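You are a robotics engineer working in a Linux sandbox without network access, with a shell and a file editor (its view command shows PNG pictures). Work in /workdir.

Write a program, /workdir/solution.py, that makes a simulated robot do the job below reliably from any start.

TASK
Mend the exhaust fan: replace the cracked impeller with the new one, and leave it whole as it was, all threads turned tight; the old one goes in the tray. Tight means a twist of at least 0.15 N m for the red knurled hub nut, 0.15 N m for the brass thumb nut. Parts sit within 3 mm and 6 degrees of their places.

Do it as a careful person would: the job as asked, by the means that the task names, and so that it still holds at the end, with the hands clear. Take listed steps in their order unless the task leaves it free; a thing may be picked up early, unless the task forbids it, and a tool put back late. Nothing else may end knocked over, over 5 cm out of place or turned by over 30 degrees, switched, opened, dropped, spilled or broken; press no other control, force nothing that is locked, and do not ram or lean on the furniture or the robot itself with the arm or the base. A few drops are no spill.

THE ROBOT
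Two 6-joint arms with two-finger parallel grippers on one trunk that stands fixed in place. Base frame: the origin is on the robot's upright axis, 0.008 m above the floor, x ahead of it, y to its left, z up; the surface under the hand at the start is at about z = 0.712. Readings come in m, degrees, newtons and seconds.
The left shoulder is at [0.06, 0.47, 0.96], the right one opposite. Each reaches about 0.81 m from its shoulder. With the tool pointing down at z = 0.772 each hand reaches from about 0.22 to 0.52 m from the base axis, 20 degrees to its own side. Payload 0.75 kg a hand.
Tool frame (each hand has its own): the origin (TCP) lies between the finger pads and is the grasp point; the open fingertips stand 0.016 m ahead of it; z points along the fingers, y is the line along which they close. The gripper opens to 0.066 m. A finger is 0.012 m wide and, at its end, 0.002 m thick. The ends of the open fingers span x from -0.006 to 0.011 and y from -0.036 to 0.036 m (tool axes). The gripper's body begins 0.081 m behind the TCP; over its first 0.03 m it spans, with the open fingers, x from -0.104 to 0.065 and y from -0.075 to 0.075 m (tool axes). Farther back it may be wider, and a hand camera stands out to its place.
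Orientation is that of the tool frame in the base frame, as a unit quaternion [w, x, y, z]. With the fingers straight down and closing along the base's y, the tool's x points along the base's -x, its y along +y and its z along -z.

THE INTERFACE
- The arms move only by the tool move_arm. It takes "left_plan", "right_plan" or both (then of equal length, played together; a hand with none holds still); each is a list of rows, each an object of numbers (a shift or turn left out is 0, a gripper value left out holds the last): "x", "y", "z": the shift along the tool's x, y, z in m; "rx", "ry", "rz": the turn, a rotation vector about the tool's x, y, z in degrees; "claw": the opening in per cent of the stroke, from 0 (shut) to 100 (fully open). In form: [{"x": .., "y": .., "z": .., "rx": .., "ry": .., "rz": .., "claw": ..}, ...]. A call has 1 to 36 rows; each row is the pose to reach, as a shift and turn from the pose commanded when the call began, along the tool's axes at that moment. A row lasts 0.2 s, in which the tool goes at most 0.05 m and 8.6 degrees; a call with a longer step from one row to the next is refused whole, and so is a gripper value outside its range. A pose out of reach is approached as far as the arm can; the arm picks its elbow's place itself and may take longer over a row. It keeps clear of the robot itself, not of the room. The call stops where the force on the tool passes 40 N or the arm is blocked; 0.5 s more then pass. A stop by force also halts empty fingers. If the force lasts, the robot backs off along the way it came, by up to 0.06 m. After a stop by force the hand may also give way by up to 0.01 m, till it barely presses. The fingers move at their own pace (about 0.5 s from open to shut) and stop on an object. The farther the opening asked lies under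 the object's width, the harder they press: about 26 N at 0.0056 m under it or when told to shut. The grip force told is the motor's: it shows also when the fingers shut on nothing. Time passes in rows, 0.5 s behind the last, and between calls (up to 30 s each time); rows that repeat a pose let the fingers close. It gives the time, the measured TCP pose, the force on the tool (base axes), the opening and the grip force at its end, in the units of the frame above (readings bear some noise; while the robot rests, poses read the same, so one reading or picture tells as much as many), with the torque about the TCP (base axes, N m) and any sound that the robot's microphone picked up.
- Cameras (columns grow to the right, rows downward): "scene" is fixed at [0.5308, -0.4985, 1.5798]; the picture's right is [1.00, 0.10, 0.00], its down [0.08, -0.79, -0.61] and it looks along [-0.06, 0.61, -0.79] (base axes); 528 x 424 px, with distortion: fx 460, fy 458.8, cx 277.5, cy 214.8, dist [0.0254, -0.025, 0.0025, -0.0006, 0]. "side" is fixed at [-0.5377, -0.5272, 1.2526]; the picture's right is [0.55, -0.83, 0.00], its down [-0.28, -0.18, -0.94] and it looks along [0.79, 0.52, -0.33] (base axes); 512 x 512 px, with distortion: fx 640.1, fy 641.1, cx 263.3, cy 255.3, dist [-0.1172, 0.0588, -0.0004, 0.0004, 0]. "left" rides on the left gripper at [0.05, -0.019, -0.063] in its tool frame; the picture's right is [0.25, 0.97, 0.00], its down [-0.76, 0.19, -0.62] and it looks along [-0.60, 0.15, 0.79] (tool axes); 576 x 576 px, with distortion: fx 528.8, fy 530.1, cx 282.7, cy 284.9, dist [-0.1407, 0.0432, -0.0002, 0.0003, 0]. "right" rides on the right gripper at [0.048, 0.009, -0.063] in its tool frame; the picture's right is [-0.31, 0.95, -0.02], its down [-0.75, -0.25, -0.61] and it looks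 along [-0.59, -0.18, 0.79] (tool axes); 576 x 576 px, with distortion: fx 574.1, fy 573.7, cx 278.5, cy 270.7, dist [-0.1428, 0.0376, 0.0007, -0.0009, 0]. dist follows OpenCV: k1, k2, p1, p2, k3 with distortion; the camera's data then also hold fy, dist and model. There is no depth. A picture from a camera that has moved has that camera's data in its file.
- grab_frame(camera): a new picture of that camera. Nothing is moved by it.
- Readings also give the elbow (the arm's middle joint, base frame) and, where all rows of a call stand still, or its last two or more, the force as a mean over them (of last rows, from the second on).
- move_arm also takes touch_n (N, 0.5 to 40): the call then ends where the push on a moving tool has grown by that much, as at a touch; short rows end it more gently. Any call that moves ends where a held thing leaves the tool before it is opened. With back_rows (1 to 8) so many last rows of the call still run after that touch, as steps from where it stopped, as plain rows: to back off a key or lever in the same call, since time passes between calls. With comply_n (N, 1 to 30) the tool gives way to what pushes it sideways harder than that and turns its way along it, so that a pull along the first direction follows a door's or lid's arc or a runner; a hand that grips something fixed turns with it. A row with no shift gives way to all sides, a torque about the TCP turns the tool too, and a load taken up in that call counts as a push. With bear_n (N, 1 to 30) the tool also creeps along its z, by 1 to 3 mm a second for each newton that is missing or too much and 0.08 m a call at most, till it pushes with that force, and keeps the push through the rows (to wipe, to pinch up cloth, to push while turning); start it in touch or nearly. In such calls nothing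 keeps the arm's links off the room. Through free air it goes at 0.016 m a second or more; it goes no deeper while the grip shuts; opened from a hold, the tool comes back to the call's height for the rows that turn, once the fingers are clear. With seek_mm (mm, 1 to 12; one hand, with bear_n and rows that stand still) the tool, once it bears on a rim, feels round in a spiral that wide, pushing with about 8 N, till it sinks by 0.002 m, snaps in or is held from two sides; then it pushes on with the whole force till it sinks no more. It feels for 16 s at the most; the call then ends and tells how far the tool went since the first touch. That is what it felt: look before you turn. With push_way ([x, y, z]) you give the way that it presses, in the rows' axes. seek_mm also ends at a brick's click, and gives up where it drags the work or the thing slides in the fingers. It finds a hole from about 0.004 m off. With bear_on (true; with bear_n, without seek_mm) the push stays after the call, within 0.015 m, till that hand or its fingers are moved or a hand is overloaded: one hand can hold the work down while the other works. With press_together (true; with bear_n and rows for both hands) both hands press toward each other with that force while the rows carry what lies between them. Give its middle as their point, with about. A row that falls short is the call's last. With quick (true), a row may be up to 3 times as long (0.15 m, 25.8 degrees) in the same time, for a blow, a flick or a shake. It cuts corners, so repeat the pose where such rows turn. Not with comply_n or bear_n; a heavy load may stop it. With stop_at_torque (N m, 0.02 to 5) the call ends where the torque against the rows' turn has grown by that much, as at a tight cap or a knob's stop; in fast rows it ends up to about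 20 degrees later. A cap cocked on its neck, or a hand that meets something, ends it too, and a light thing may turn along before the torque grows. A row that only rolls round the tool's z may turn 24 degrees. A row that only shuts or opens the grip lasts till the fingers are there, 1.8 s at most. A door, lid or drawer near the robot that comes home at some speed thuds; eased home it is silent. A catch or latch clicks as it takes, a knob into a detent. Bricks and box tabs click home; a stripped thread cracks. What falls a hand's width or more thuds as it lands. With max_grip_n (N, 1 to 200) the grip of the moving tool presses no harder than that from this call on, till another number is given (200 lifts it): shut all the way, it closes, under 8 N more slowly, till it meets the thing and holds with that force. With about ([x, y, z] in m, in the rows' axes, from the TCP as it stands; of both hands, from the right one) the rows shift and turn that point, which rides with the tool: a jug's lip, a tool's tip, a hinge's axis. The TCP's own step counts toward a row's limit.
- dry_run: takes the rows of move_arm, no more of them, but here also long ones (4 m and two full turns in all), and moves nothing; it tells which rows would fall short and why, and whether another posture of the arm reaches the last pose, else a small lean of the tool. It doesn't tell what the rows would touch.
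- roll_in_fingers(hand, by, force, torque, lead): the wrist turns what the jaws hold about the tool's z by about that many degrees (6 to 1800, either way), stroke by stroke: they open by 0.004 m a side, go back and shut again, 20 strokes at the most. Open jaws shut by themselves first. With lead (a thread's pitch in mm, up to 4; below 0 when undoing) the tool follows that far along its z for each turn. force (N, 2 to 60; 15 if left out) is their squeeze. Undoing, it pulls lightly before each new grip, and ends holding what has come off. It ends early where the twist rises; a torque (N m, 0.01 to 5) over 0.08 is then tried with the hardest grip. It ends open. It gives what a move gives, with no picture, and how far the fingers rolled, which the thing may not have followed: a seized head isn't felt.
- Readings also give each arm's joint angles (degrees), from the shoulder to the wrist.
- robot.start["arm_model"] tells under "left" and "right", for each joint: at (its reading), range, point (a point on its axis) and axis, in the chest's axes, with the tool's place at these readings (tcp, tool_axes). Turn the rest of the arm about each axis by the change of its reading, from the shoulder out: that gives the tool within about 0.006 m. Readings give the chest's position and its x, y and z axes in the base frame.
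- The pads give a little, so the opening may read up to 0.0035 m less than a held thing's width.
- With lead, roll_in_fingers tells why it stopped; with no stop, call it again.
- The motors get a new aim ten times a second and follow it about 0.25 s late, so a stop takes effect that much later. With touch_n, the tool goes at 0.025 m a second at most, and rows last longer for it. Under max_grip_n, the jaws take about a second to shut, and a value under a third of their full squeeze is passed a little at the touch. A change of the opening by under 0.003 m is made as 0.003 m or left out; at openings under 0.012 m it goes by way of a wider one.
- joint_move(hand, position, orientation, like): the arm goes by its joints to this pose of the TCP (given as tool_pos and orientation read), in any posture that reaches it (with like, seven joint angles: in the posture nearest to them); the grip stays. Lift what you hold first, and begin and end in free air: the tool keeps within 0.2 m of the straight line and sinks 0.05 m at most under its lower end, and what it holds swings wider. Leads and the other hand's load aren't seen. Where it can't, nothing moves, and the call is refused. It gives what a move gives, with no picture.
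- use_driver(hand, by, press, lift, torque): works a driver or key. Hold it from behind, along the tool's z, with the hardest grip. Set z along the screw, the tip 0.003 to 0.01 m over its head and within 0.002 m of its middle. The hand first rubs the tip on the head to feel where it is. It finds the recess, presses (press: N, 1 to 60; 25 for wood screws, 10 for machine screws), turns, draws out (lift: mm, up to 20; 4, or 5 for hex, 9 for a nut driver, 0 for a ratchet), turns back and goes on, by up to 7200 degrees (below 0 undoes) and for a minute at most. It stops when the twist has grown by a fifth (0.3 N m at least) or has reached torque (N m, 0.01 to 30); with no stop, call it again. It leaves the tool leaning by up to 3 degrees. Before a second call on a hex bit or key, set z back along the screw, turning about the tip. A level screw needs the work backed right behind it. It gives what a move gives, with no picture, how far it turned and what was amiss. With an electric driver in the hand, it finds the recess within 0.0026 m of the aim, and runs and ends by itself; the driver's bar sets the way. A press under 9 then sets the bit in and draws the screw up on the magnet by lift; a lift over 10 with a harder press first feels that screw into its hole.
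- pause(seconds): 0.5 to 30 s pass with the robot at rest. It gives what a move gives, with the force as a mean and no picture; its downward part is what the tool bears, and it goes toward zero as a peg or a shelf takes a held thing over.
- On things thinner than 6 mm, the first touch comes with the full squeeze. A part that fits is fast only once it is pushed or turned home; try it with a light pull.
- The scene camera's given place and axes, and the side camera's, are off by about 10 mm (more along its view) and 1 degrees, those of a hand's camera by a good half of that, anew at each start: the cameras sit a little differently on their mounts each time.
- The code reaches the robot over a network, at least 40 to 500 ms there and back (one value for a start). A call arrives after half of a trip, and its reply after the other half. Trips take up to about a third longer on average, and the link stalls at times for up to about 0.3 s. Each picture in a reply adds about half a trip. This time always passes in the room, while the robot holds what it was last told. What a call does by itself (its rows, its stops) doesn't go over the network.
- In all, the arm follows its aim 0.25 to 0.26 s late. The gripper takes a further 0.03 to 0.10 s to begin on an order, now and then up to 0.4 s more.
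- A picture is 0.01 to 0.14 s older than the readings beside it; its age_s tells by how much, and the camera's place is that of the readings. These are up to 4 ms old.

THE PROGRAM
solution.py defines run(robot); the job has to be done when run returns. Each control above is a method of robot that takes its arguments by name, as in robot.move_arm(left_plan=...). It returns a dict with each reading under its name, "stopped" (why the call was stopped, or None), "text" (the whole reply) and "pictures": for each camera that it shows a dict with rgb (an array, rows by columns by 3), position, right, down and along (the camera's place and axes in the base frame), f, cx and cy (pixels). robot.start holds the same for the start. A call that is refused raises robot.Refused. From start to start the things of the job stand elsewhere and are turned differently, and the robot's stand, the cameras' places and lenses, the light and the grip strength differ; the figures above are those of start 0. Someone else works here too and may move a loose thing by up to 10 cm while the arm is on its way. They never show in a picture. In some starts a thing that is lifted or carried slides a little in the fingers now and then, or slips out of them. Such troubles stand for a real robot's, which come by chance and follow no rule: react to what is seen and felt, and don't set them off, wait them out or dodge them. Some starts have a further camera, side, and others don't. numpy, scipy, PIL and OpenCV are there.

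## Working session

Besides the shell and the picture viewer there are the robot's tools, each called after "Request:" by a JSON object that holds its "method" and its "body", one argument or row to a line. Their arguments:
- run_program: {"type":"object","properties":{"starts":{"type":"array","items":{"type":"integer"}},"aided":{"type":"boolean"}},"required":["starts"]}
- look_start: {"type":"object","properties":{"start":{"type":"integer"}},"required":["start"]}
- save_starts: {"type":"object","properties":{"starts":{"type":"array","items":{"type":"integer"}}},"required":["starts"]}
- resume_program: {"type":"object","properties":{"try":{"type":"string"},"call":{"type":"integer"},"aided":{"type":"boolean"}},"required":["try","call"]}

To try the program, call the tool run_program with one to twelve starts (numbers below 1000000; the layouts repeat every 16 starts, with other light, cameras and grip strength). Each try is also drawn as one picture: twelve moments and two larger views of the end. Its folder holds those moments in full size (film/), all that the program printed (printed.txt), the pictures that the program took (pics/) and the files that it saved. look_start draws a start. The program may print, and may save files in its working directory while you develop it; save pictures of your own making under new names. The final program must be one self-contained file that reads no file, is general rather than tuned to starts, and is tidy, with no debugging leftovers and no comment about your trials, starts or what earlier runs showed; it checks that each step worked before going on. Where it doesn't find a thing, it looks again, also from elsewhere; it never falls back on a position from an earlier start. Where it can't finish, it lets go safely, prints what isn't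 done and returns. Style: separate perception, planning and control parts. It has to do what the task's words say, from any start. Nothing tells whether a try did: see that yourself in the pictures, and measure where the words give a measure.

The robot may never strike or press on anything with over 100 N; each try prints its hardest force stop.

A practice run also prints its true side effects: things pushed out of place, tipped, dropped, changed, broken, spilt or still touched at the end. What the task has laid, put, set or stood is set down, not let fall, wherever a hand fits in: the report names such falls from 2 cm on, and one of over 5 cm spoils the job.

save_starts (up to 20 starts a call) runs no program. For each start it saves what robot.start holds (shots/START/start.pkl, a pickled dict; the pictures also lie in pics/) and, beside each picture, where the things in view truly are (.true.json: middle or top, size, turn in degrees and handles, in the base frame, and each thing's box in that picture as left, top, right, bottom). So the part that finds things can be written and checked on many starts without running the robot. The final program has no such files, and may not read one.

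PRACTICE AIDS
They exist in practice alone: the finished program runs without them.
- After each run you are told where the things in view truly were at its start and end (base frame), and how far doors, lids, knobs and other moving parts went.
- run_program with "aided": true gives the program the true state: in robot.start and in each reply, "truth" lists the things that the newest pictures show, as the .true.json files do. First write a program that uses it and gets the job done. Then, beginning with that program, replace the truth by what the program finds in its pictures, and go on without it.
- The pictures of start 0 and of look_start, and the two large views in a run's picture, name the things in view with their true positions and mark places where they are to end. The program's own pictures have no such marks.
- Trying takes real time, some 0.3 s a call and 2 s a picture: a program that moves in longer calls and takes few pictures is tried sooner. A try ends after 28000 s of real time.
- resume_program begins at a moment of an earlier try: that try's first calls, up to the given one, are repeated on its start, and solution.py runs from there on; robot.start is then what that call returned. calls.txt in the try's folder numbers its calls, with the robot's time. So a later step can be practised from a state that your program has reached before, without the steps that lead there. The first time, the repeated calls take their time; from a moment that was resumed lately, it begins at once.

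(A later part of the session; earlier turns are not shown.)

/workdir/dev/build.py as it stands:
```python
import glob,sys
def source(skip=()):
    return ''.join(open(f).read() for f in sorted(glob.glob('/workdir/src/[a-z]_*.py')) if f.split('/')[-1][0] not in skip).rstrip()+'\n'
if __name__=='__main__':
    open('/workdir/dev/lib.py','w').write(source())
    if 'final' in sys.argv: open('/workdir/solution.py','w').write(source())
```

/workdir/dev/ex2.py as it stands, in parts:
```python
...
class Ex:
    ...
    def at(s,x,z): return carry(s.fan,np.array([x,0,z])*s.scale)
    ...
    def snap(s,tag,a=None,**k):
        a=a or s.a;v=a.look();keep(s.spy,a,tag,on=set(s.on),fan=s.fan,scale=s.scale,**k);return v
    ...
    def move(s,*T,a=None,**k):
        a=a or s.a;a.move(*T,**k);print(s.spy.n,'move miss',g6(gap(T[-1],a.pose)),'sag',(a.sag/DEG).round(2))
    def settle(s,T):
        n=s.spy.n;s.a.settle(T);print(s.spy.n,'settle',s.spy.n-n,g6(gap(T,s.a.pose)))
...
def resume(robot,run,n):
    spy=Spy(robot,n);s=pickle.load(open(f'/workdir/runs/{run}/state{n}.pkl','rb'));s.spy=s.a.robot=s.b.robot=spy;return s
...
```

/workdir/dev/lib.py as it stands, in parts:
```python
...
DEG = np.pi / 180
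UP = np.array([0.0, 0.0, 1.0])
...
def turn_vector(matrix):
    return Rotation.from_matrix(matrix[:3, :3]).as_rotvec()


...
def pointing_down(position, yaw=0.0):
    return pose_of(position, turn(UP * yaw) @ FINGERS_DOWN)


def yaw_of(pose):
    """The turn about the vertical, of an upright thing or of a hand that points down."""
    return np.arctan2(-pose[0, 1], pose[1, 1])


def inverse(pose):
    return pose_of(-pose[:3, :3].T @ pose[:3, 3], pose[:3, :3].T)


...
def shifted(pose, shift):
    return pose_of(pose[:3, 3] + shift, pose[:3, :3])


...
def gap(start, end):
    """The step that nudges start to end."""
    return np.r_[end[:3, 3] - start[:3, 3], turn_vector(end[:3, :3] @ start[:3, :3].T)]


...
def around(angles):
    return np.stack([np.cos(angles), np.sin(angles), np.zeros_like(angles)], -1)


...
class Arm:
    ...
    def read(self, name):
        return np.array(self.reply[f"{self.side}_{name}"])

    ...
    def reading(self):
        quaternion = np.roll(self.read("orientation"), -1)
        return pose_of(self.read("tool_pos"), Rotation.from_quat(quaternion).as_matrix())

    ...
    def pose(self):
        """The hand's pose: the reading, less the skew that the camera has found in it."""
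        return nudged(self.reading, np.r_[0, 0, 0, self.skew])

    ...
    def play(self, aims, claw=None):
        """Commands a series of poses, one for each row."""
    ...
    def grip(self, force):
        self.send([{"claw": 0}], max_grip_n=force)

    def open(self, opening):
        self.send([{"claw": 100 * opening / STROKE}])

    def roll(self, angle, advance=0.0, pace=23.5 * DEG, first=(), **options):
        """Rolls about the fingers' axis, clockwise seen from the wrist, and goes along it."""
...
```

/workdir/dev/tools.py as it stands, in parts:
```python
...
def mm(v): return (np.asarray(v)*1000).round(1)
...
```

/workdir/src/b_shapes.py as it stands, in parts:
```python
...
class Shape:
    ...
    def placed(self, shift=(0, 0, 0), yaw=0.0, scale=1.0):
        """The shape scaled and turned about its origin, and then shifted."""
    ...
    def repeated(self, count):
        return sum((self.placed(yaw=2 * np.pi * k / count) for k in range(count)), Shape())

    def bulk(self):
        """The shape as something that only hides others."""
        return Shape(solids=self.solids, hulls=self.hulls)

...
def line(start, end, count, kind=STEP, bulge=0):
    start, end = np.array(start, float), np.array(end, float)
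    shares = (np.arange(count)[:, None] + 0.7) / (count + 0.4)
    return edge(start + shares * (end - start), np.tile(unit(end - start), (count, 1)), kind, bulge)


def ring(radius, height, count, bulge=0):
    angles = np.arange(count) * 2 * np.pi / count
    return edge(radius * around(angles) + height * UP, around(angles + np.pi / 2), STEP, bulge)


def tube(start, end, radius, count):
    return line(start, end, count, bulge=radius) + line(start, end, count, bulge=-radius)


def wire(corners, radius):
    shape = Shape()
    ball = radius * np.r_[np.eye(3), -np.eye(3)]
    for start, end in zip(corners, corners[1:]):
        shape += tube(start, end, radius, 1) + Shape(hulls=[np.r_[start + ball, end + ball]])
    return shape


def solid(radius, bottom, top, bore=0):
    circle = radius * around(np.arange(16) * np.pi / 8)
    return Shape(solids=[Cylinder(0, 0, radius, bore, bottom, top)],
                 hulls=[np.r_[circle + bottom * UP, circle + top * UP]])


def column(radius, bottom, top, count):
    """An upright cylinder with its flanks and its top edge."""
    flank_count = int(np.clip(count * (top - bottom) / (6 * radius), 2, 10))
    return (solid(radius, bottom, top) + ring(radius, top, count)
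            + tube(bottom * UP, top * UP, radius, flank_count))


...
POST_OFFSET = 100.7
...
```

View /workdir/v/a.png

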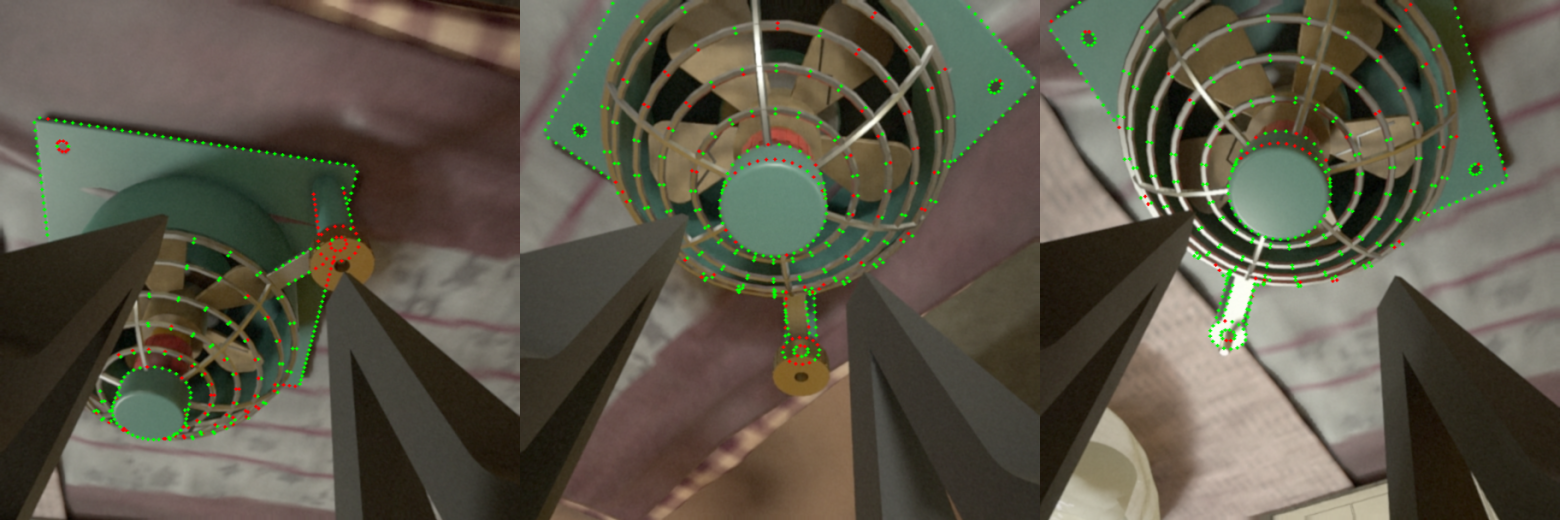

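```bash
cd /workdir && for s in 3 11; do grep "  disc" runs/011_start$s/out.txt | sed 's/.*disc \[\(.*\)\] in.*/\1/' | awk '{printf "%s ",$3}'; echo; done
cat >> src/b_shapes.py <<'E'
def motor_shape():
    return ring(25.85, 27, 30)


def shaft_shape():
    return tube(36 * UP, 71 * UP, 3.9, 10) + solid(3.9, 30, 80) + ring(3.05, 81.8, 14)


def stud_shape():
    return tube(65 * UP, 74 * UP, 2.8, 3) + solid(2.8, 61, 75) + ring(2, 76.8, 8)


def collar_shape():
    return column(10.5, 0, 10, 36) + ring(4.3, 10, 14) + ring(10.5, 0, 30)


def hub_nut_shape():
    dome = ring(6.75, 11.5, 40, bulge=6.35) + solid(11.9, 0, 15) + solid(8.5, 0, 18)
    return column(13.3, 0, 12, 30) + ring(13.3, 0, 36) + dome


def thumb_nut_shape():
    return column(12.95, 6, 17, 40) + ring(3.22, 17, 12) + ring(12.95, 6, 30) + solid(7, 0, 6)


def guard_shape():
    """A dome of wire rings with a knob on top and two eyed arms along x."""
    shape = (ring(14.5, 49.3, 40, bulge=1.5) + tube(38 * UP, 48 * UP, 16, 3) + ring(16, 36.6, 30)
             + solid(16.15, 36.6, 49.3))
    rings = [(26, 37.1), (37, 33), (47, 26), (57, 16), (63.8, 4.9)]
    for radius, height in rings:
        shape += (ring(radius - 0.75, height, 18) + ring(radius + 0.65, height, 18)).placed(yaw=10 * DEG)
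        shape += wire(radius * around(np.arange(25) * np.pi / 12) + (height - 0.7) * UP, 1.2).bulk()
    spoke = wire([np.array([radius, 0, height - 1]) for radius, height in [(16, 39)] + rings], 1.2)
    eye = (ring(9.05, 3.8, 16) + ring(3.55, 3.8, 10)).placed((POST_OFFSET, 0, 0))
    arm = line((68, 4.9, 3.8), (92, 4.9, 3.8), 7) + line((68, -4.9, 3.8), (92, -4.9, 3.8), 7)
    arm += wire([np.array([64, 0, 2]), np.array([92, 0, 2])], 5).bulk()
    arm += solid(9, 0, 3.7).placed((POST_OFFSET, 0, 0))
    return shape + spoke.bulk().repeated(6) + (arm + eye).repeated(2)


E
python dev/build.py
cat > solution.py <<'E'
import sys; sys.path.insert(0,'/workdir/dev')
from ex2 import *
import traceback
def run(robot):
    sys.stdout=open('out.txt','w',buffering=1)
    e=resume(robot,'012_start6',195);a=e.a;s=e
    def tell(tag):
        s.snap('t');print(tag,'j7 %.1f'%(a.joints[5]/DEG),'lag %.1f'%(gap(a.reading,a.aim)[5]/DEG),'T',a.read('wrist_torque'),'w',a.opening,s.spy.tell('hub','green'),a.reply['stopped'] or '')
    try:
        a.grip(200)
        for k in range(5): a.roll(-.7*DEG);tell('undo')
        a.roll(-200*DEG,-.0007);tell('undone')
        a.roll(260*DEG,.0007,pace=6*DEG,stop_at_torque=.15,max_grip_n=15) if 0 else None
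        a.roll(100*DEG,.0003,pace=20*DEG,stop_at_torque=.15,max_grip_n=15);tell('fast')
        a.roll(140*DEG,.0003,pace=6*DEG,stop_at_torque=.15,max_grip_n=15);tell('slow')
        print(a.reply['text'])
        for k in range(10):
            a.roll(1.*DEG);tell('more')
        a.grip(200)
        for k in range(6):
            a.roll(1.*DEG);tell('hard')
            if a.read('wrist_torque')[2]>.6: break
        for k in range(12):
            a.roll(-1.*DEG);tell('back')
    except Exception: traceback.print_exc(file=sys.stdout)
E
```

```text
798.5 798.1 798. 798.6 799.7 800.4 801.2 802.2 802.8 803.5 804.1 799.5 798.9 799.3 799.7 800.9 801.6 802.1 803.6 803.9 804.6 805.3 825.3 
792.2 792. 791.8 792.8 793.6 794.4 795.2 796. 797. 797.8 798. 791.5 791.3 791.5 792.4 793.1 794. 794.9 795.7 796.5 797.4 797.8 818.6 
```

Request:
{"method": "resume_program", "body": {
  "try": "012_start6",
  "call": 195,
  "aided": true
}}

```text
start 6: the program ran to its end; ended at 450 s after 74 calls; force stops 0; side effects: fan spinner is still touched; picture: runs/013_start6/film.png
truly, at the start (base frame, m): new impeller middle [0.318, -0.097, 0.74], turned -44.0 degrees; wire guard middle [0.36, 0.306, 0.809], turned -42.0 degrees; red knurled hub nut middle [0.36, 0.306, 0.805], turned -87.0 degrees; brass thumb nut middle [0.287, 0.372, 0.797], turned -87.0 degrees; brass thumb nut middle [0.432, 0.24, 0.797], turned -87.0 degrees; cracked impeller middle [0.36, 0.303, 0.771], turned -87.0 degrees; fan scrap top [0.327, 0.106, 0.729], turned -78.0 degrees; green exhaust fan middle [0.36, 0.306, 0.765], turned -87.0 degrees; tray middle [0.327, 0.106, 0.734], turned -78.0 degrees; see-through carrier bag middle [0.539, -0.063, 0.783]; batten holder middle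 [0.513, -0.011, 0.747], turned -88.0 degrees; exhaust fan leaflet middle [0.651, 0.478, 0.858], turned -82.0 degrees; batten holder middle [0.514, -0.08, 0.747], turned -88.0 degrees; wide yellow tape roll middle [0.554, 0.059, 0.758], turned -88.0 degrees; screw box middle [0.525, -0.151, 0.743], turned -83.0 degrees; ceiling rose middle [0.601, -0.052, 0.779], turned -88.0 degrees
truly, at the end (base frame, m): new impeller middle [0.318, -0.097, 0.74], turned -44.0 degrees; brass collar middle [0.348, 0.303, 0.791], turned -86.0 degrees; wire guard middle [0.451, 0.569, 0.749], turned -81.0 degrees; red knurled hub nut middle [0.348, 0.303, 0.805], turned -84.0 degrees; brass thumb nut middle [0.32, 0.473, 0.733], turned 21.0 degrees; brass thumb nut middle [0.321, 0.534, 0.733], turned 22.0 degrees; cracked impeller middle [0.348, 0.3, 0.771], turned -87.0 degrees; fan scrap top [0.327, 0.106, 0.729], turned -78.0 degrees; green exhaust fan middle [0.348, 0.303, 0.765], turned -88.0 degrees; tray middle [0.327, 0.106, 0.734], turned -78.0 degrees; wide yellow tape roll middle [0.554, 0.059, 0.758], turned -88.0 degrees; lead's lamp holder middle [0.519, -0.296, 0.742], turned 152.0 degrees; lamp holder push bar middle [0.521, -0.298, 0.742], slid to -0.003 (shut -0.003, open 0.003); holder box middle [0.588, -0.387, 0.759], turned -88.0 degrees; exhaust fan leaflet middle [0.651, 0.478, 0.858], turned -82.0 degrees; fan plate box middle [0.616, -0.508, 0.781], turned -38.0 degrees
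truly, parts that move: lamp holder push bar slides from -3 (shut) to 3 (open) mm: -3 at the start, -3 to -3 on the way, -3 at the end
```

```bash
cd /workdir; grep -v "^right\|^chest" runs/013_start6/out.txt | cut -c1-300 | head -120
```

```text
undo j7 -165.5 lag 0.7 T [-0.13 -0.07 -0.07] w 0.0231 red.nut [353, 310, 795, 815] y-87 t0; green.fan [353, 310, 725, 805] y-87 t0 
undo j7 -164.6 lag 0.5 T [-0.16  0.05 -0.09] w 0.0231 red.nut [353, 310, 795, 815] y-86 t0; green.fan [353, 310, 725, 805] y-87 t0 
undo j7 -163.9 lag 0.5 T [-0.16  0.02 -0.13] w 0.0231 red.nut [353, 310, 795, 815] y-85 t0; green.fan [353, 310, 725, 805] y-87 t0 
undo j7 -163.3 lag 0.8 T [-0.28 -0.03 -0.14] w 0.0231 red.nut [353, 310, 795, 815] y-85 t0; green.fan [353, 310, 725, 805] y-87 t0 
undo j7 -162.3 lag 0.4 T [-0.22 -0.13 -0.08] w 0.0231 red.nut [353, 310, 795, 815] y-84 t0; green.fan [353, 310, 725, 805] y-87 t0 
undone j7 36.6 lag 1.0 T [ 0.05 -0.14 -0.03] w 0.0231 red.nut [353, 310, 796, 815] y117 t0; green.fan [353, 310, 725, 805] y-87 t0 
fast j7 -61.3 lag -0.8 T [0.02 0.01 0.01] w 0.0231 red.nut [353, 310, 796, 815] y20 t0; green.fan [353, 310, 725, 805] y-87 t0 
slow j7 -174.1 lag 0.0 T [ 0.17 -0.22 -0.16] w 0.0229 red.nut [353, 310, 795, 815] y-89 t0; green.fan [353, 310, 725, 805] y-87 t0 stopped in row 21 (left hand): the torque grew by the amount asked; the commanded pose is now the measured one
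clock: 408.9
left_tool_pos: [0.3521, 0.3123, 0.8113]
left_orientation: [0.017, 0.987, -0.161, -0.017]
left_force: [-0.3, 0.8, -0.5]
left_wrist_torque: [0.17, -0.22, -0.16]
left_gripper_width: 0.0229
left_grasp_force: 16.1
left_joint angles: [26.9, 15.1, 0.0, 123.0, 3.5, 43.1, -174.3]
left_elbow: [0.1812, 0.4091, 1.234]
left hand out of reach, approached as far as the arm can: row 21 (row 21: joint 6 at its end (1 is at the shoulder); short by 0.002 m and 8.0 degrees)
left joints allow a turn about the tool's z of: [0.0, -350.0]
stopped in row 21 (left hand): the torque grew by the amount asked; the commanded pose is now the measured one
more j7 -174.2 lag -1.1 T [0.05 0.08 0.03] w 0.0229 red.nut [353, 310, 795, 815] y-89 t0; green.fan [353, 310, 725, 805] y-87 t0 
more j7 -174.3 lag -2.0 T [0.03 0.15 0.14] w 0.0229 red.nut [353, 310, 795, 815] y-89 t0; green.fan [353, 310, 725, 805] y-87 t0 
more j7 -174.4 lag -2.3 T [-0.29 -0.03  0.15] w 0.0229 red.nut [352, 310, 795, 815] y-90 t0; green.fan [353, 310, 725, 805] y-87 t0 
more j7 -174.3 lag -3.2 T [-0.08  0.05  0.11] w 0.0229 red.nut [352, 310, 795, 815] y-90 t0; green.fan [352, 310, 725, 805] y-87 t0 
more j7 -174.6 lag -3.5 T [-0.25 -0.05  0.16] w 0.0229 red.nut [352, 310, 795, 815] y-90 t0; green.fan [352, 310, 725, 805] y-87 t0 
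more j7 -174.5 lag -4.0 T [-0.13  0.01  0.18] w 0.0229 red.nut [352, 310, 795, 815] y-90 t0; green.fan [352, 310, 725, 805] y-87 t0 
more j7 -174.7 lag -4.6 T [-0.06 -0.02  0.15] w 0.0229 red.nut [352, 309, 795, 815] y-90 t0; green.fan [352, 309, 725, 805] y-87 t0 
more j7 -174.8 lag -4.4 T [-0.25 -0.02  0.09] w 0.0229 red.nut [351, 308, 795, 815] y-91 t0; green.fan [351, 308, 725, 805] y-88 t0 
more j7 -174.8 lag -5.2 T [-0.15 -0.06  0.19] w 0.0229 red.nut [351, 308, 795, 815] y-92 t0; green.fan [351, 308, 725, 805] y-88 t0 
more j7 -175.0 lag -6.0 T [-0.08 -0.12  0.22] w 0.0229 red.nut [351, 308, 795, 815] y-92 t0; green.fan [351, 308, 725, 805] y-88 t0 
hard j7 -174.5 lag -6.3 T [-0.39  0.29  0.17] w 0.0227 red.nut [351, 307, 795, 815] y-92 t0; green.fan [351, 307, 725, 805] y-88 t0 
hard j7 -174.9 lag -6.4 T [-0.43 -0.04  0.12] w 0.0227 red.nut [349, 305, 795, 815] y-93 t0; green.fan [349, 305, 725, 805] y-89 t0 
hard j7 -175.1 lag -7.0 T [-0.12 -0.07  0.06] w 0.0227 red.nut [349, 304, 795, 815] y-94 t0; green.fan [349, 304, 725, 805] y-90 t0 
hard j7 -174.4 lag -7.7 T [-0.38  0.27  0.22] w 0.0227 red.nut [349, 304, 795, 815] y-94 t0; green.fan [349, 304, 725, 806] y-90 t0 
hard j7 -174.6 lag -8.4 T [-0.2   0.01  0.11] w 0.0229 red.nut [349, 303, 795, 815] y-94 t0; green.fan [349, 304, 725, 806] y-90 t0 
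hard j7 -174.9 lag -8.8 T [-0.33  0.26  0.04] w 0.0229 red.nut [349, 303, 795, 815] y-95 t0; green.fan [349, 304, 725, 806] y-90 t0 
back j7 -175.0 lag -7.7 T [-0.31  0.26 -0.09] w 0.0229 red.nut [349, 303, 795, 815] y-94 t0; green.fan [349, 303, 725, 806] y-90 t0 
back j7 -174.4 lag -7.2 T [-0.2   0.15 -0.11] w 0.0229 red.nut [349, 303, 795, 815] y-94 t0; green.fan [349, 303, 725, 806] y-90 t0 
back j7 -173.5 lag -7.0 T [-0.27  0.21 -0.17] w 0.0229 red.nut [349, 303, 795, 815] y-93 t0; green.fan [349, 303, 725, 806] y-89 t0 
back j7 -172.4 lag -7.2 T [-0.31  0.19 -0.16] w 0.0229 red.nut [349, 303, 795, 815] y-92 t0; green.fan [349, 303, 725, 806] y-89 t0 
back j7 -171.3 lag -7.2 T [-0.36  0.16 -0.15] w 0.0229 red.nut [349, 303, 795, 815] y-91 t0; green.fan [349, 303, 725, 806] y-88 t0 
back j7 -170.6 lag -6.8 T [-0.31  0.16 -0.2 ] w 0.0229 red.nut [349, 303, 795, 815] y-90 t0; green.fan [349, 303, 725, 806] y-88 t0 
back j7 -169.4 lag -7.0 T [-0.36  0.21 -0.17] w 0.0229 red.nut [349, 303, 795, 815] y-89 t0; green.fan [349, 303, 725, 806] y-88 t0 
back j7 -168.3 lag -7.3 T [-0.35  0.17 -0.14] w 0.0229 red.nut [349, 303, 795, 815] y-88 t0; green.fan [349, 303, 725, 806] y-88 t0 
back j7 -167.5 lag -7.1 T [-0.37  0.19 -0.14] w 0.0229 red.nut [348, 303, 795, 815] y-87 t0; green.fan [348, 303, 725, 806] y-88 t0 
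back j7 -166.3 lag -7.2 T [-0.44  0.1  -0.14] w 0.0229 red.nut [348, 303, 795, 815] y-86 t0; green.fan [348, 303, 725, 806] y-88 t0 
back j7 -165.2 lag -7.3 T [-0.39  0.15 -0.14] w 0.0229 red.nut [348, 303, 795, 815] y-85 t0; green.fan [348, 303, 725, 806] y-88 t0 
back j7 -164.1 lag -7.2 T [-0.36  0.15 -0.08] w 0.0229 red.nut [348, 303, 795, 815] y-84 t0; green.fan [348, 303, 725, 806] y-88 t0 
```

```bash
cd /workdir && cat > solution.py <<'E'
import sys; sys.path.insert(0,'/workdir/dev')
from ex2 import *
import traceback
def run(robot):
    sys.stdout=open('out.txt','w',buffering=1)
    e=resume(robot,'012_start6',195);a=e.a;s=e
    def tell(tag):
        s.snap('t');print(tag,'j7 %.1f'%(a.joints[5]/DEG),'lag %.1f'%(turn_vector(inverse(a.reading)@a.aim)[2]/DEG),'T %.2f'%(-a.read('wrist_torque')@a.reading[:3,2]),'Fz',a.read('force')[2],'z',mm(a.pose[2,3]),s.spy.tell('hub','green'),a.reply['stopped'] or '',[l for l in a.reply['text'].split('\n') if 'sound' in l or 'hear' in l] or '')
    try:
        a.roll(-200*DEG);T=pointing_down(e.at(0,87),yaw_of(a.pose));a.settle(T);a.grip(200)
        for k in range(8): a.roll(3*DEG);tell('free')
        a.open(.04);a.roll(-24*DEG);a.settle(T);a.grip(200)
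        a.move(shifted(T,-UP*.012),stride=CREEP,free=False);tell('press')
        a.play([shifted(a.aim,-UP*.008)]*3);tell('press')
        for k in range(16):
            a.roll(3*DEG);tell('down')
            if a.read('wrist_torque')[2]>.75: break
        for k in range(16):
            a.roll(-3*DEG);tell('back')
        a.roll(-80*DEG);tell('undone')
        a.roll(180*DEG,pace=6*DEG,stop_at_torque=.15);tell('slow')
        a.roll(-140*DEG);tell('undone')
        a.roll(240*DEG,stop_at_torque=.15,max_grip_n=8);tell('fast')
    except Exception: traceback.print_exc(file=sys.stdout)
E
```

```text
(no output)
```

Request:
{"method": "resume_program", "body": {
  "try": "012_start6",
  "call": 195,
  "aided": true
}}

```text
start 6: the program ran to its end; ended at 461 s after 85 calls; force stops 0; side effects: fan old is still touched; fan spinner is still touched; picture: runs/014_start6/film.png
truly, at the start (base frame, m): new impeller middle [0.318, -0.097, 0.74], turned -44.0 degrees; wire guard middle [0.36, 0.306, 0.809], turned -42.0 degrees; red knurled hub nut middle [0.36, 0.306, 0.805], turned -87.0 degrees; brass thumb nut middle [0.287, 0.372, 0.797], turned -87.0 degrees; brass thumb nut middle [0.432, 0.24, 0.797], turned -87.0 degrees; cracked impeller middle [0.36, 0.303, 0.771], turned -87.0 degrees; fan scrap top [0.327, 0.106, 0.729], turned -78.0 degrees; green exhaust fan middle [0.36, 0.306, 0.765], turned -87.0 degrees; tray middle [0.327, 0.106, 0.734], turned -78.0 degrees; see-through carrier bag middle [0.539, -0.063, 0.783]; batten holder middle [0.513, -0.011, 0.747], turned -88.0 degrees; exhaust fan leaflet middle [0.651, 0.478, 0.858], turned -82.0 degrees; batten holder middle [0.514, -0.08, 0.747], turned -88.0 degrees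; wide yellow tape roll middle [0.554, 0.059, 0.758], turned -88.0 degrees; screw box middle [0.525, -0.151, 0.743], turned -83.0 degrees; ceiling rose middle [0.601, -0.052, 0.779], turned -88.0 degrees
truly, at the end (base frame, m): new impeller middle [0.318, -0.097, 0.74], turned -44.0 degrees; brass collar middle [0.356, 0.308, 0.79], turned -62.0 degrees; wire guard middle [0.451, 0.569, 0.749], turned -81.0 degrees; red knurled hub nut middle [0.356, 0.308, 0.805], turned -28.0 degrees; brass thumb nut middle [0.32, 0.473, 0.733], turned 21.0 degrees; brass thumb nut middle [0.321, 0.534, 0.733], turned 22.0 degrees; cracked impeller middle [0.357, 0.305, 0.771], turned -62.0 degrees; fan scrap top [0.327, 0.106, 0.729], turned -78.0 degrees; green exhaust fan middle [0.356, 0.308, 0.765], turned -86.0 degrees; tray middle [0.327, 0.106, 0.734], turned -78.0 degrees; wide yellow tape roll middle [0.554, 0.059, 0.758], turned -88.0 degrees; lead's lamp holder middle [0.519, -0.296, 0.742], turned 152.0 degrees; exhaust fan leaflet middle [0.651, 0.478, 0.858], turned -82.0 degrees; lamp holder push bar middle [0.521, -0.298, 0.742], slid to -0.003 (shut -0.003, open 0.003); holder box middle [0.588, -0.387, 0.759], turned -88.0 degrees; fan plate box middle [0.616, -0.508, 0.781], turned -38.0 degrees
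truly, parts that move: lamp holder push bar slides from -3 (shut) to 3 (open) mm: -3 at the start, -3 to -3 on the way, -3 at the end
```

```bash
cd /workdir; sed 's/red.nut//;s/green.fan//' runs/014_start6/out.txt | cut -c1-230 | head -120
```

```text
free j7 33.2 lag 1.8 T 0.30 Fz 0.6 z 811.1  [353, 310, 795, 815] y-88 t0;  [353, 310, 725, 805] y-87 t0  
free j7 29.6 lag 1.4 T 0.27 Fz 4.1 z 811.1  [353, 310, 795, 815] y-91 t0;  [353, 310, 725, 805] y-87 t0  
free j7 26.7 lag 1.6 T 0.31 Fz 0.8 z 811.1  [353, 310, 795, 815] y-94 t0;  [353, 310, 725, 805] y-87 t0  
free j7 24.4 lag 2.3 T 0.37 Fz 0.4 z 811.1  [353, 310, 795, 815] y-94 t0;  [353, 310, 725, 805] y-87 t0  
free j7 20.7 lag 1.7 T 0.32 Fz 0.5 z 811.1  [353, 310, 795, 815] y-94 t0;  [353, 310, 725, 805] y-87 t0  
free j7 17.7 lag 1.6 T 0.28 Fz 0.9 z 811.1  [353, 310, 795, 815] y-95 t0;  [353, 310, 725, 805] y-87 t0  
free j7 14.4 lag 1.1 T 0.16 Fz -0.7 z 811.1  [353, 310, 795, 815] y-95 t0;  [353, 310, 725, 805] y-87 t0  
free j7 10.6 lag 0.3 T 0.02 Fz -0.5 z 811.1  [353, 310, 795, 815] y-95 t0;  [353, 310, 725, 805] y-87 t0  
press j7 34.0 lag 0.9 T 0.23 Fz 17.4 z 807.7  [353, 310, 795, 815] y-95 t0;  [353, 310, 725, 805] y-87 t0  
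press j7 33.9 lag 0.8 T 0.21 Fz 24.9 z 804.8  [354, 309, 795, 815] y-95 t0;  [354, 309, 725, 805] y-87 t0  
down j7 32.2 lag 2.3 T 0.37 Fz 23.6 z 804.0  [354, 309, 795, 815] y-96 t0;  [354, 309, 725, 805] y-87 t0  
down j7 29.7 lag 2.6 T 0.48 Fz 24.2 z 803.5  [354, 309, 795, 815] y-97 t0;  [354, 309, 725, 805] y-87 t0  
down j7 27.0 lag 2.8 T 0.47 Fz 25.0 z 803.3  [354, 309, 795, 815] y-99 t0;  [354, 309, 725, 805] y-87 t0  
down j7 23.9 lag 2.7 T 0.53 Fz 24.5 z 802.9  [354, 309, 795, 815] y-100 t0;  [354, 309, 725, 805] y-87 t0  
down j7 20.1 lag 2.1 T 0.49 Fz 23.1 z 802.2  [354, 309, 795, 815] y-102 t0;  [354, 309, 725, 805] y-87 t0  
down j7 17.6 lag 2.5 T 0.60 Fz 21.8 z 802.2  [354, 309, 795, 815] y-105 t0;  [354, 309, 725, 805] y-87 t0  
down j7 15.4 lag 3.3 T 0.65 Fz 20.3 z 802.2  [354, 309, 795, 815] y-107 t0;  [354, 309, 725, 805] y-87 t0  
down j7 12.8 lag 3.9 T 0.74 Fz 19.9 z 802.2  [355, 309, 795, 815] y-110 t0;  [354, 309, 725, 805] y-87 t0  
down j7 8.9 lag 3.1 T 0.67 Fz 18.5 z 802.2  [355, 309, 795, 815] y-114 t0;  [355, 309, 725, 805] y-87 t0  
down j7 6.9 lag 4.0 T 0.90 Fz 20.2 z 802.2  [355, 309, 795, 815] y-116 t0;  [355, 309, 725, 805] y-87 t0  
back j7 6.6 lag 0.5 T 0.10 Fz 20.5 z 802.2  [355, 309, 795, 815] y-116 t0;  [355, 309, 725, 805] y-87 t0  
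back j7 7.0 lag -2.2 T -0.51 Fz 20.3 z 802.1  [355, 309, 795, 815] y-116 t0;  [355, 309, 725, 805] y-87 t0  
back j7 8.8 lag -3.6 T -0.75 Fz 20.4 z 802.1  [355, 309, 795, 815] y-114 t0;  [355, 309, 725, 805] y-87 t0  
back j7 11.4 lag -4.3 T -0.77 Fz 20.2 z 802.0  [356, 308, 795, 815] y-112 t0;  [356, 308, 725, 805] y-87 t0  
back j7 14.4 lag -4.4 T -0.79 Fz 21.7 z 801.9  [356, 308, 795, 815] y-109 t0;  [356, 308, 725, 805] y-87 t0  
back j7 17.7 lag -4.3 T -0.77 Fz 20.0 z 802.0  [356, 308, 795, 815] y-106 t0;  [356, 308, 725, 805] y-87 t0  
back j7 20.2 lag -4.8 T -0.87 Fz 19.9 z 802.0  [356, 308, 795, 815] y-103 t0;  [356, 308, 725, 805] y-87 t0  
back j7 24.2 lag -3.8 T -0.64 Fz 20.3 z 802.0  [356, 308, 795, 815] y-100 t0;  [356, 308, 725, 805] y-87 t0  
back j7 27.4 lag -3.6 T -0.58 Fz 20.0 z 802.0  [356, 308, 795, 815] y-97 t0;  [356, 308, 725, 805] y-87 t0  
back j7 30.4 lag -3.7 T -0.67 Fz 20.3 z 802.0  [356, 308, 795, 815] y-94 t0;  [356, 308, 725, 805] y-87 t0  
back j7 33.3 lag -3.7 T -0.64 Fz 20.1 z 802.0  [356, 308, 795, 815] y-91 t0;  [356, 308, 725, 805] y-87 t0  
back j7 36.5 lag -3.5 T -0.63 Fz 20.3 z 802.0  [356, 308, 795, 815] y-87 t0;  [356, 308, 725, 805] y-87 t0  
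back j7 39.6 lag -3.5 T -0.62 Fz 18.1 z 802.0  [356, 308, 795, 815] y-84 t0;  [356, 308, 725, 805] y-87 t0  
back j7 42.0 lag -4.0 T -0.70 Fz 20.1 z 802.0  [356, 308, 795, 815] y-82 t0;  [356, 308, 725, 805] y-87 t0  
back j7 45.1 lag -4.2 T -0.74 Fz 21.9 z 802.0  [356, 308, 795, 815] y-79 t0;  [356, 308, 725, 805] y-87 t0  
back j7 47.7 lag -4.5 T -0.76 Fz 19.1 z 801.9  [356, 308, 795, 815] y-76 t0;  [356, 308, 725, 805] y-87 t0  
undone j7 131.1 lag -0.5 T -0.04 Fz 20.8 z 802.3  [356, 308, 795, 815] y13 t0;  [356, 308, 725, 805] y-87 t0  
slow j7 102.4 lag 0.0 T -0.14 Fz 5.3 z 802.3  [356, 308, 795, 815] y-15 t0;  [356, 308, 725, 805] y-87 t0 stopped in row 6 (left hand): the torque grew by the amount asked; the commanded pose is now the measured one 
undone j7 174.5 lag -67.4 T -0.15 Fz 2.3 z 802.2  [356, 307, 796, 815] y57 t0;  [356, 307, 725, 805] y-86 t0  
fast j7 88.6 lag 0.0 T -0.11 Fz -0.7 z 802.5  [356, 308, 795, 815] y-28 t0;  [356, 308, 725, 805] y-86 t0 stopped in row 5 (left hand): the torque grew by the amount asked; the commanded pose is now the measured one 
```

```bash
cd /workdir && ls -la . src dev && wc -l src/* dev/*.py && cat src/a_geometry.py src/b_shapes.py
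```

```text
.:
total 40
drwxr-xr-x  9 agent agent 4096 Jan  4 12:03 .
drwxr-xr-x 22 root  root  4096 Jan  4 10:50 ..
drwxr-xr-x  3 agent agent 4096 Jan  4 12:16 dev
drwxr-xr-x  2 agent agent 4096 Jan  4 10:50 pics
drwxr-xr-x 18 agent agent 4096 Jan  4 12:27 runs
drwxr-xr-x 42 agent agent 4096 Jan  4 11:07 shots
-rw-r--r--  1 agent agent 1359 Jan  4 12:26 solution.py
drwxr-xr-x  3 agent agent 4096 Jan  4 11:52 src
drwxr-xr-x  3 agent agent 4096 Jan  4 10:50 start0
drwxr-xr-x  2 agent agent 4096 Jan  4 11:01 v

dev:
total 160
drwxr-xr-x 3 agent agent  4096 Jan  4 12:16 .
drwxr-xr-x 9 agent agent  4096 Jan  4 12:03 ..
drwxr-xr-x 2 agent agent  4096 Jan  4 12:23 __pycache__
-rw-r--r-- 1 agent agent   329 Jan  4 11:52 build.py
-rw-r--r-- 1 agent agent  1443 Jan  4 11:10 bundle0.py
-rw-r--r-- 1 agent agent  8595 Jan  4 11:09 core0.py
-rw-r--r-- 1 agent agent  6754 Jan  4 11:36 ex.py
-rw-r--r-- 1 agent agent  5536 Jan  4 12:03 ex2.py
-rw-r--r-- 1 agent agent  1036 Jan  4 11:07 geo.py
-rw-r--r-- 1 agent agent   680 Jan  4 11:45 kin0.py
-rw-r--r-- 1 agent agent 31580 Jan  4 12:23 lib.py
-rw-r--r-- 1 agent agent   657 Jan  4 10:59 mont.py
-rw-r--r-- 1 agent agent   647 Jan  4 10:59 summ.py
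-rw-r--r-- 1 agent agent   912 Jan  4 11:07 t1.py
-rw-r--r-- 1 agent agent  1131 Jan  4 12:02 t10.py
-rw-r--r-- 1 agent agent  1586 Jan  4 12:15 t11.py
-rw-r--r-- 1 agent agent  3228 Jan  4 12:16 t12.py
-rw-r--r-- 1 agent agent  2495 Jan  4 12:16 t13.py
-rw-r--r-- 1 agent agent  4956 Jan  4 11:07 t2.py
-rw-r--r-- 1 agent agent  1218 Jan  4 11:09 t3.py
-rw-r--r-- 1 agent agent  1681 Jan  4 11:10 t4.py
-rw-r--r-- 1 agent agent  1212 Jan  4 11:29 t5.py
-rw-r--r-- 1 agent agent   671 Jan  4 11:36 t6.py
-rw-r--r-- 1 agent agent   401 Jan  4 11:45 t7.py
-rw-r--r-- 1 agent agent   623 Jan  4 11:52 t8.py
-rw-r--r-- 1 agent agent  1616 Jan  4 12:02 t9.py
-rw-r--r-- 1 agent agent  6906 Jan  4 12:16 tools.py

src:
total 52
drwxr-xr-x 3 agent agent  4096 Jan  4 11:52 .
drwxr-xr-x 9 agent agent  4096 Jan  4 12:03 ..
drwxr-xr-x 2 agent agent  4096 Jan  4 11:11 __pycache__
-rw-r--r-- 1 agent agent  2758 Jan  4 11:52 a_geometry.py
-rw-r--r-- 1 agent agent  8948 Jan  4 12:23 b_shapes.py
-rw-r--r-- 1 agent agent 10552 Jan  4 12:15 c_perception.py
-rw-r--r-- 1 agent agent  3173 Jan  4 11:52 d_planning.py
-rw-r--r-- 1 agent agent  6151 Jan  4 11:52 e_control.py
      0 src/__pycache__
     96 src/a_geometry.py
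    205 src/b_shapes.py
    198 src/c_perception.py
     74 src/d_planning.py
    148 src/e_control.py
      6 dev/build.py
     22 dev/bundle0.py
    143 dev/core0.py
     97 dev/ex.py
     69 dev/ex2.py
     16 dev/geo.py
     15 dev/kin0.py
    719 dev/lib.py
     14 dev/mont.py
     10 dev/summ.py
     17 dev/t1.py
     15 dev/t10.py
     20 dev/t11.py
     37 dev/t12.py
     28 dev/t13.py
     92 dev/t2.py
     17 dev/t3.py
     24 dev/t4.py
     19 dev/t5.py
      9 dev/t6.py
      7 dev/t7.py
     10 dev/t8.py
     21 dev/t9.py
    100 dev/tools.py
   2248 totalwc: src/__pycache__: Is a directory
```

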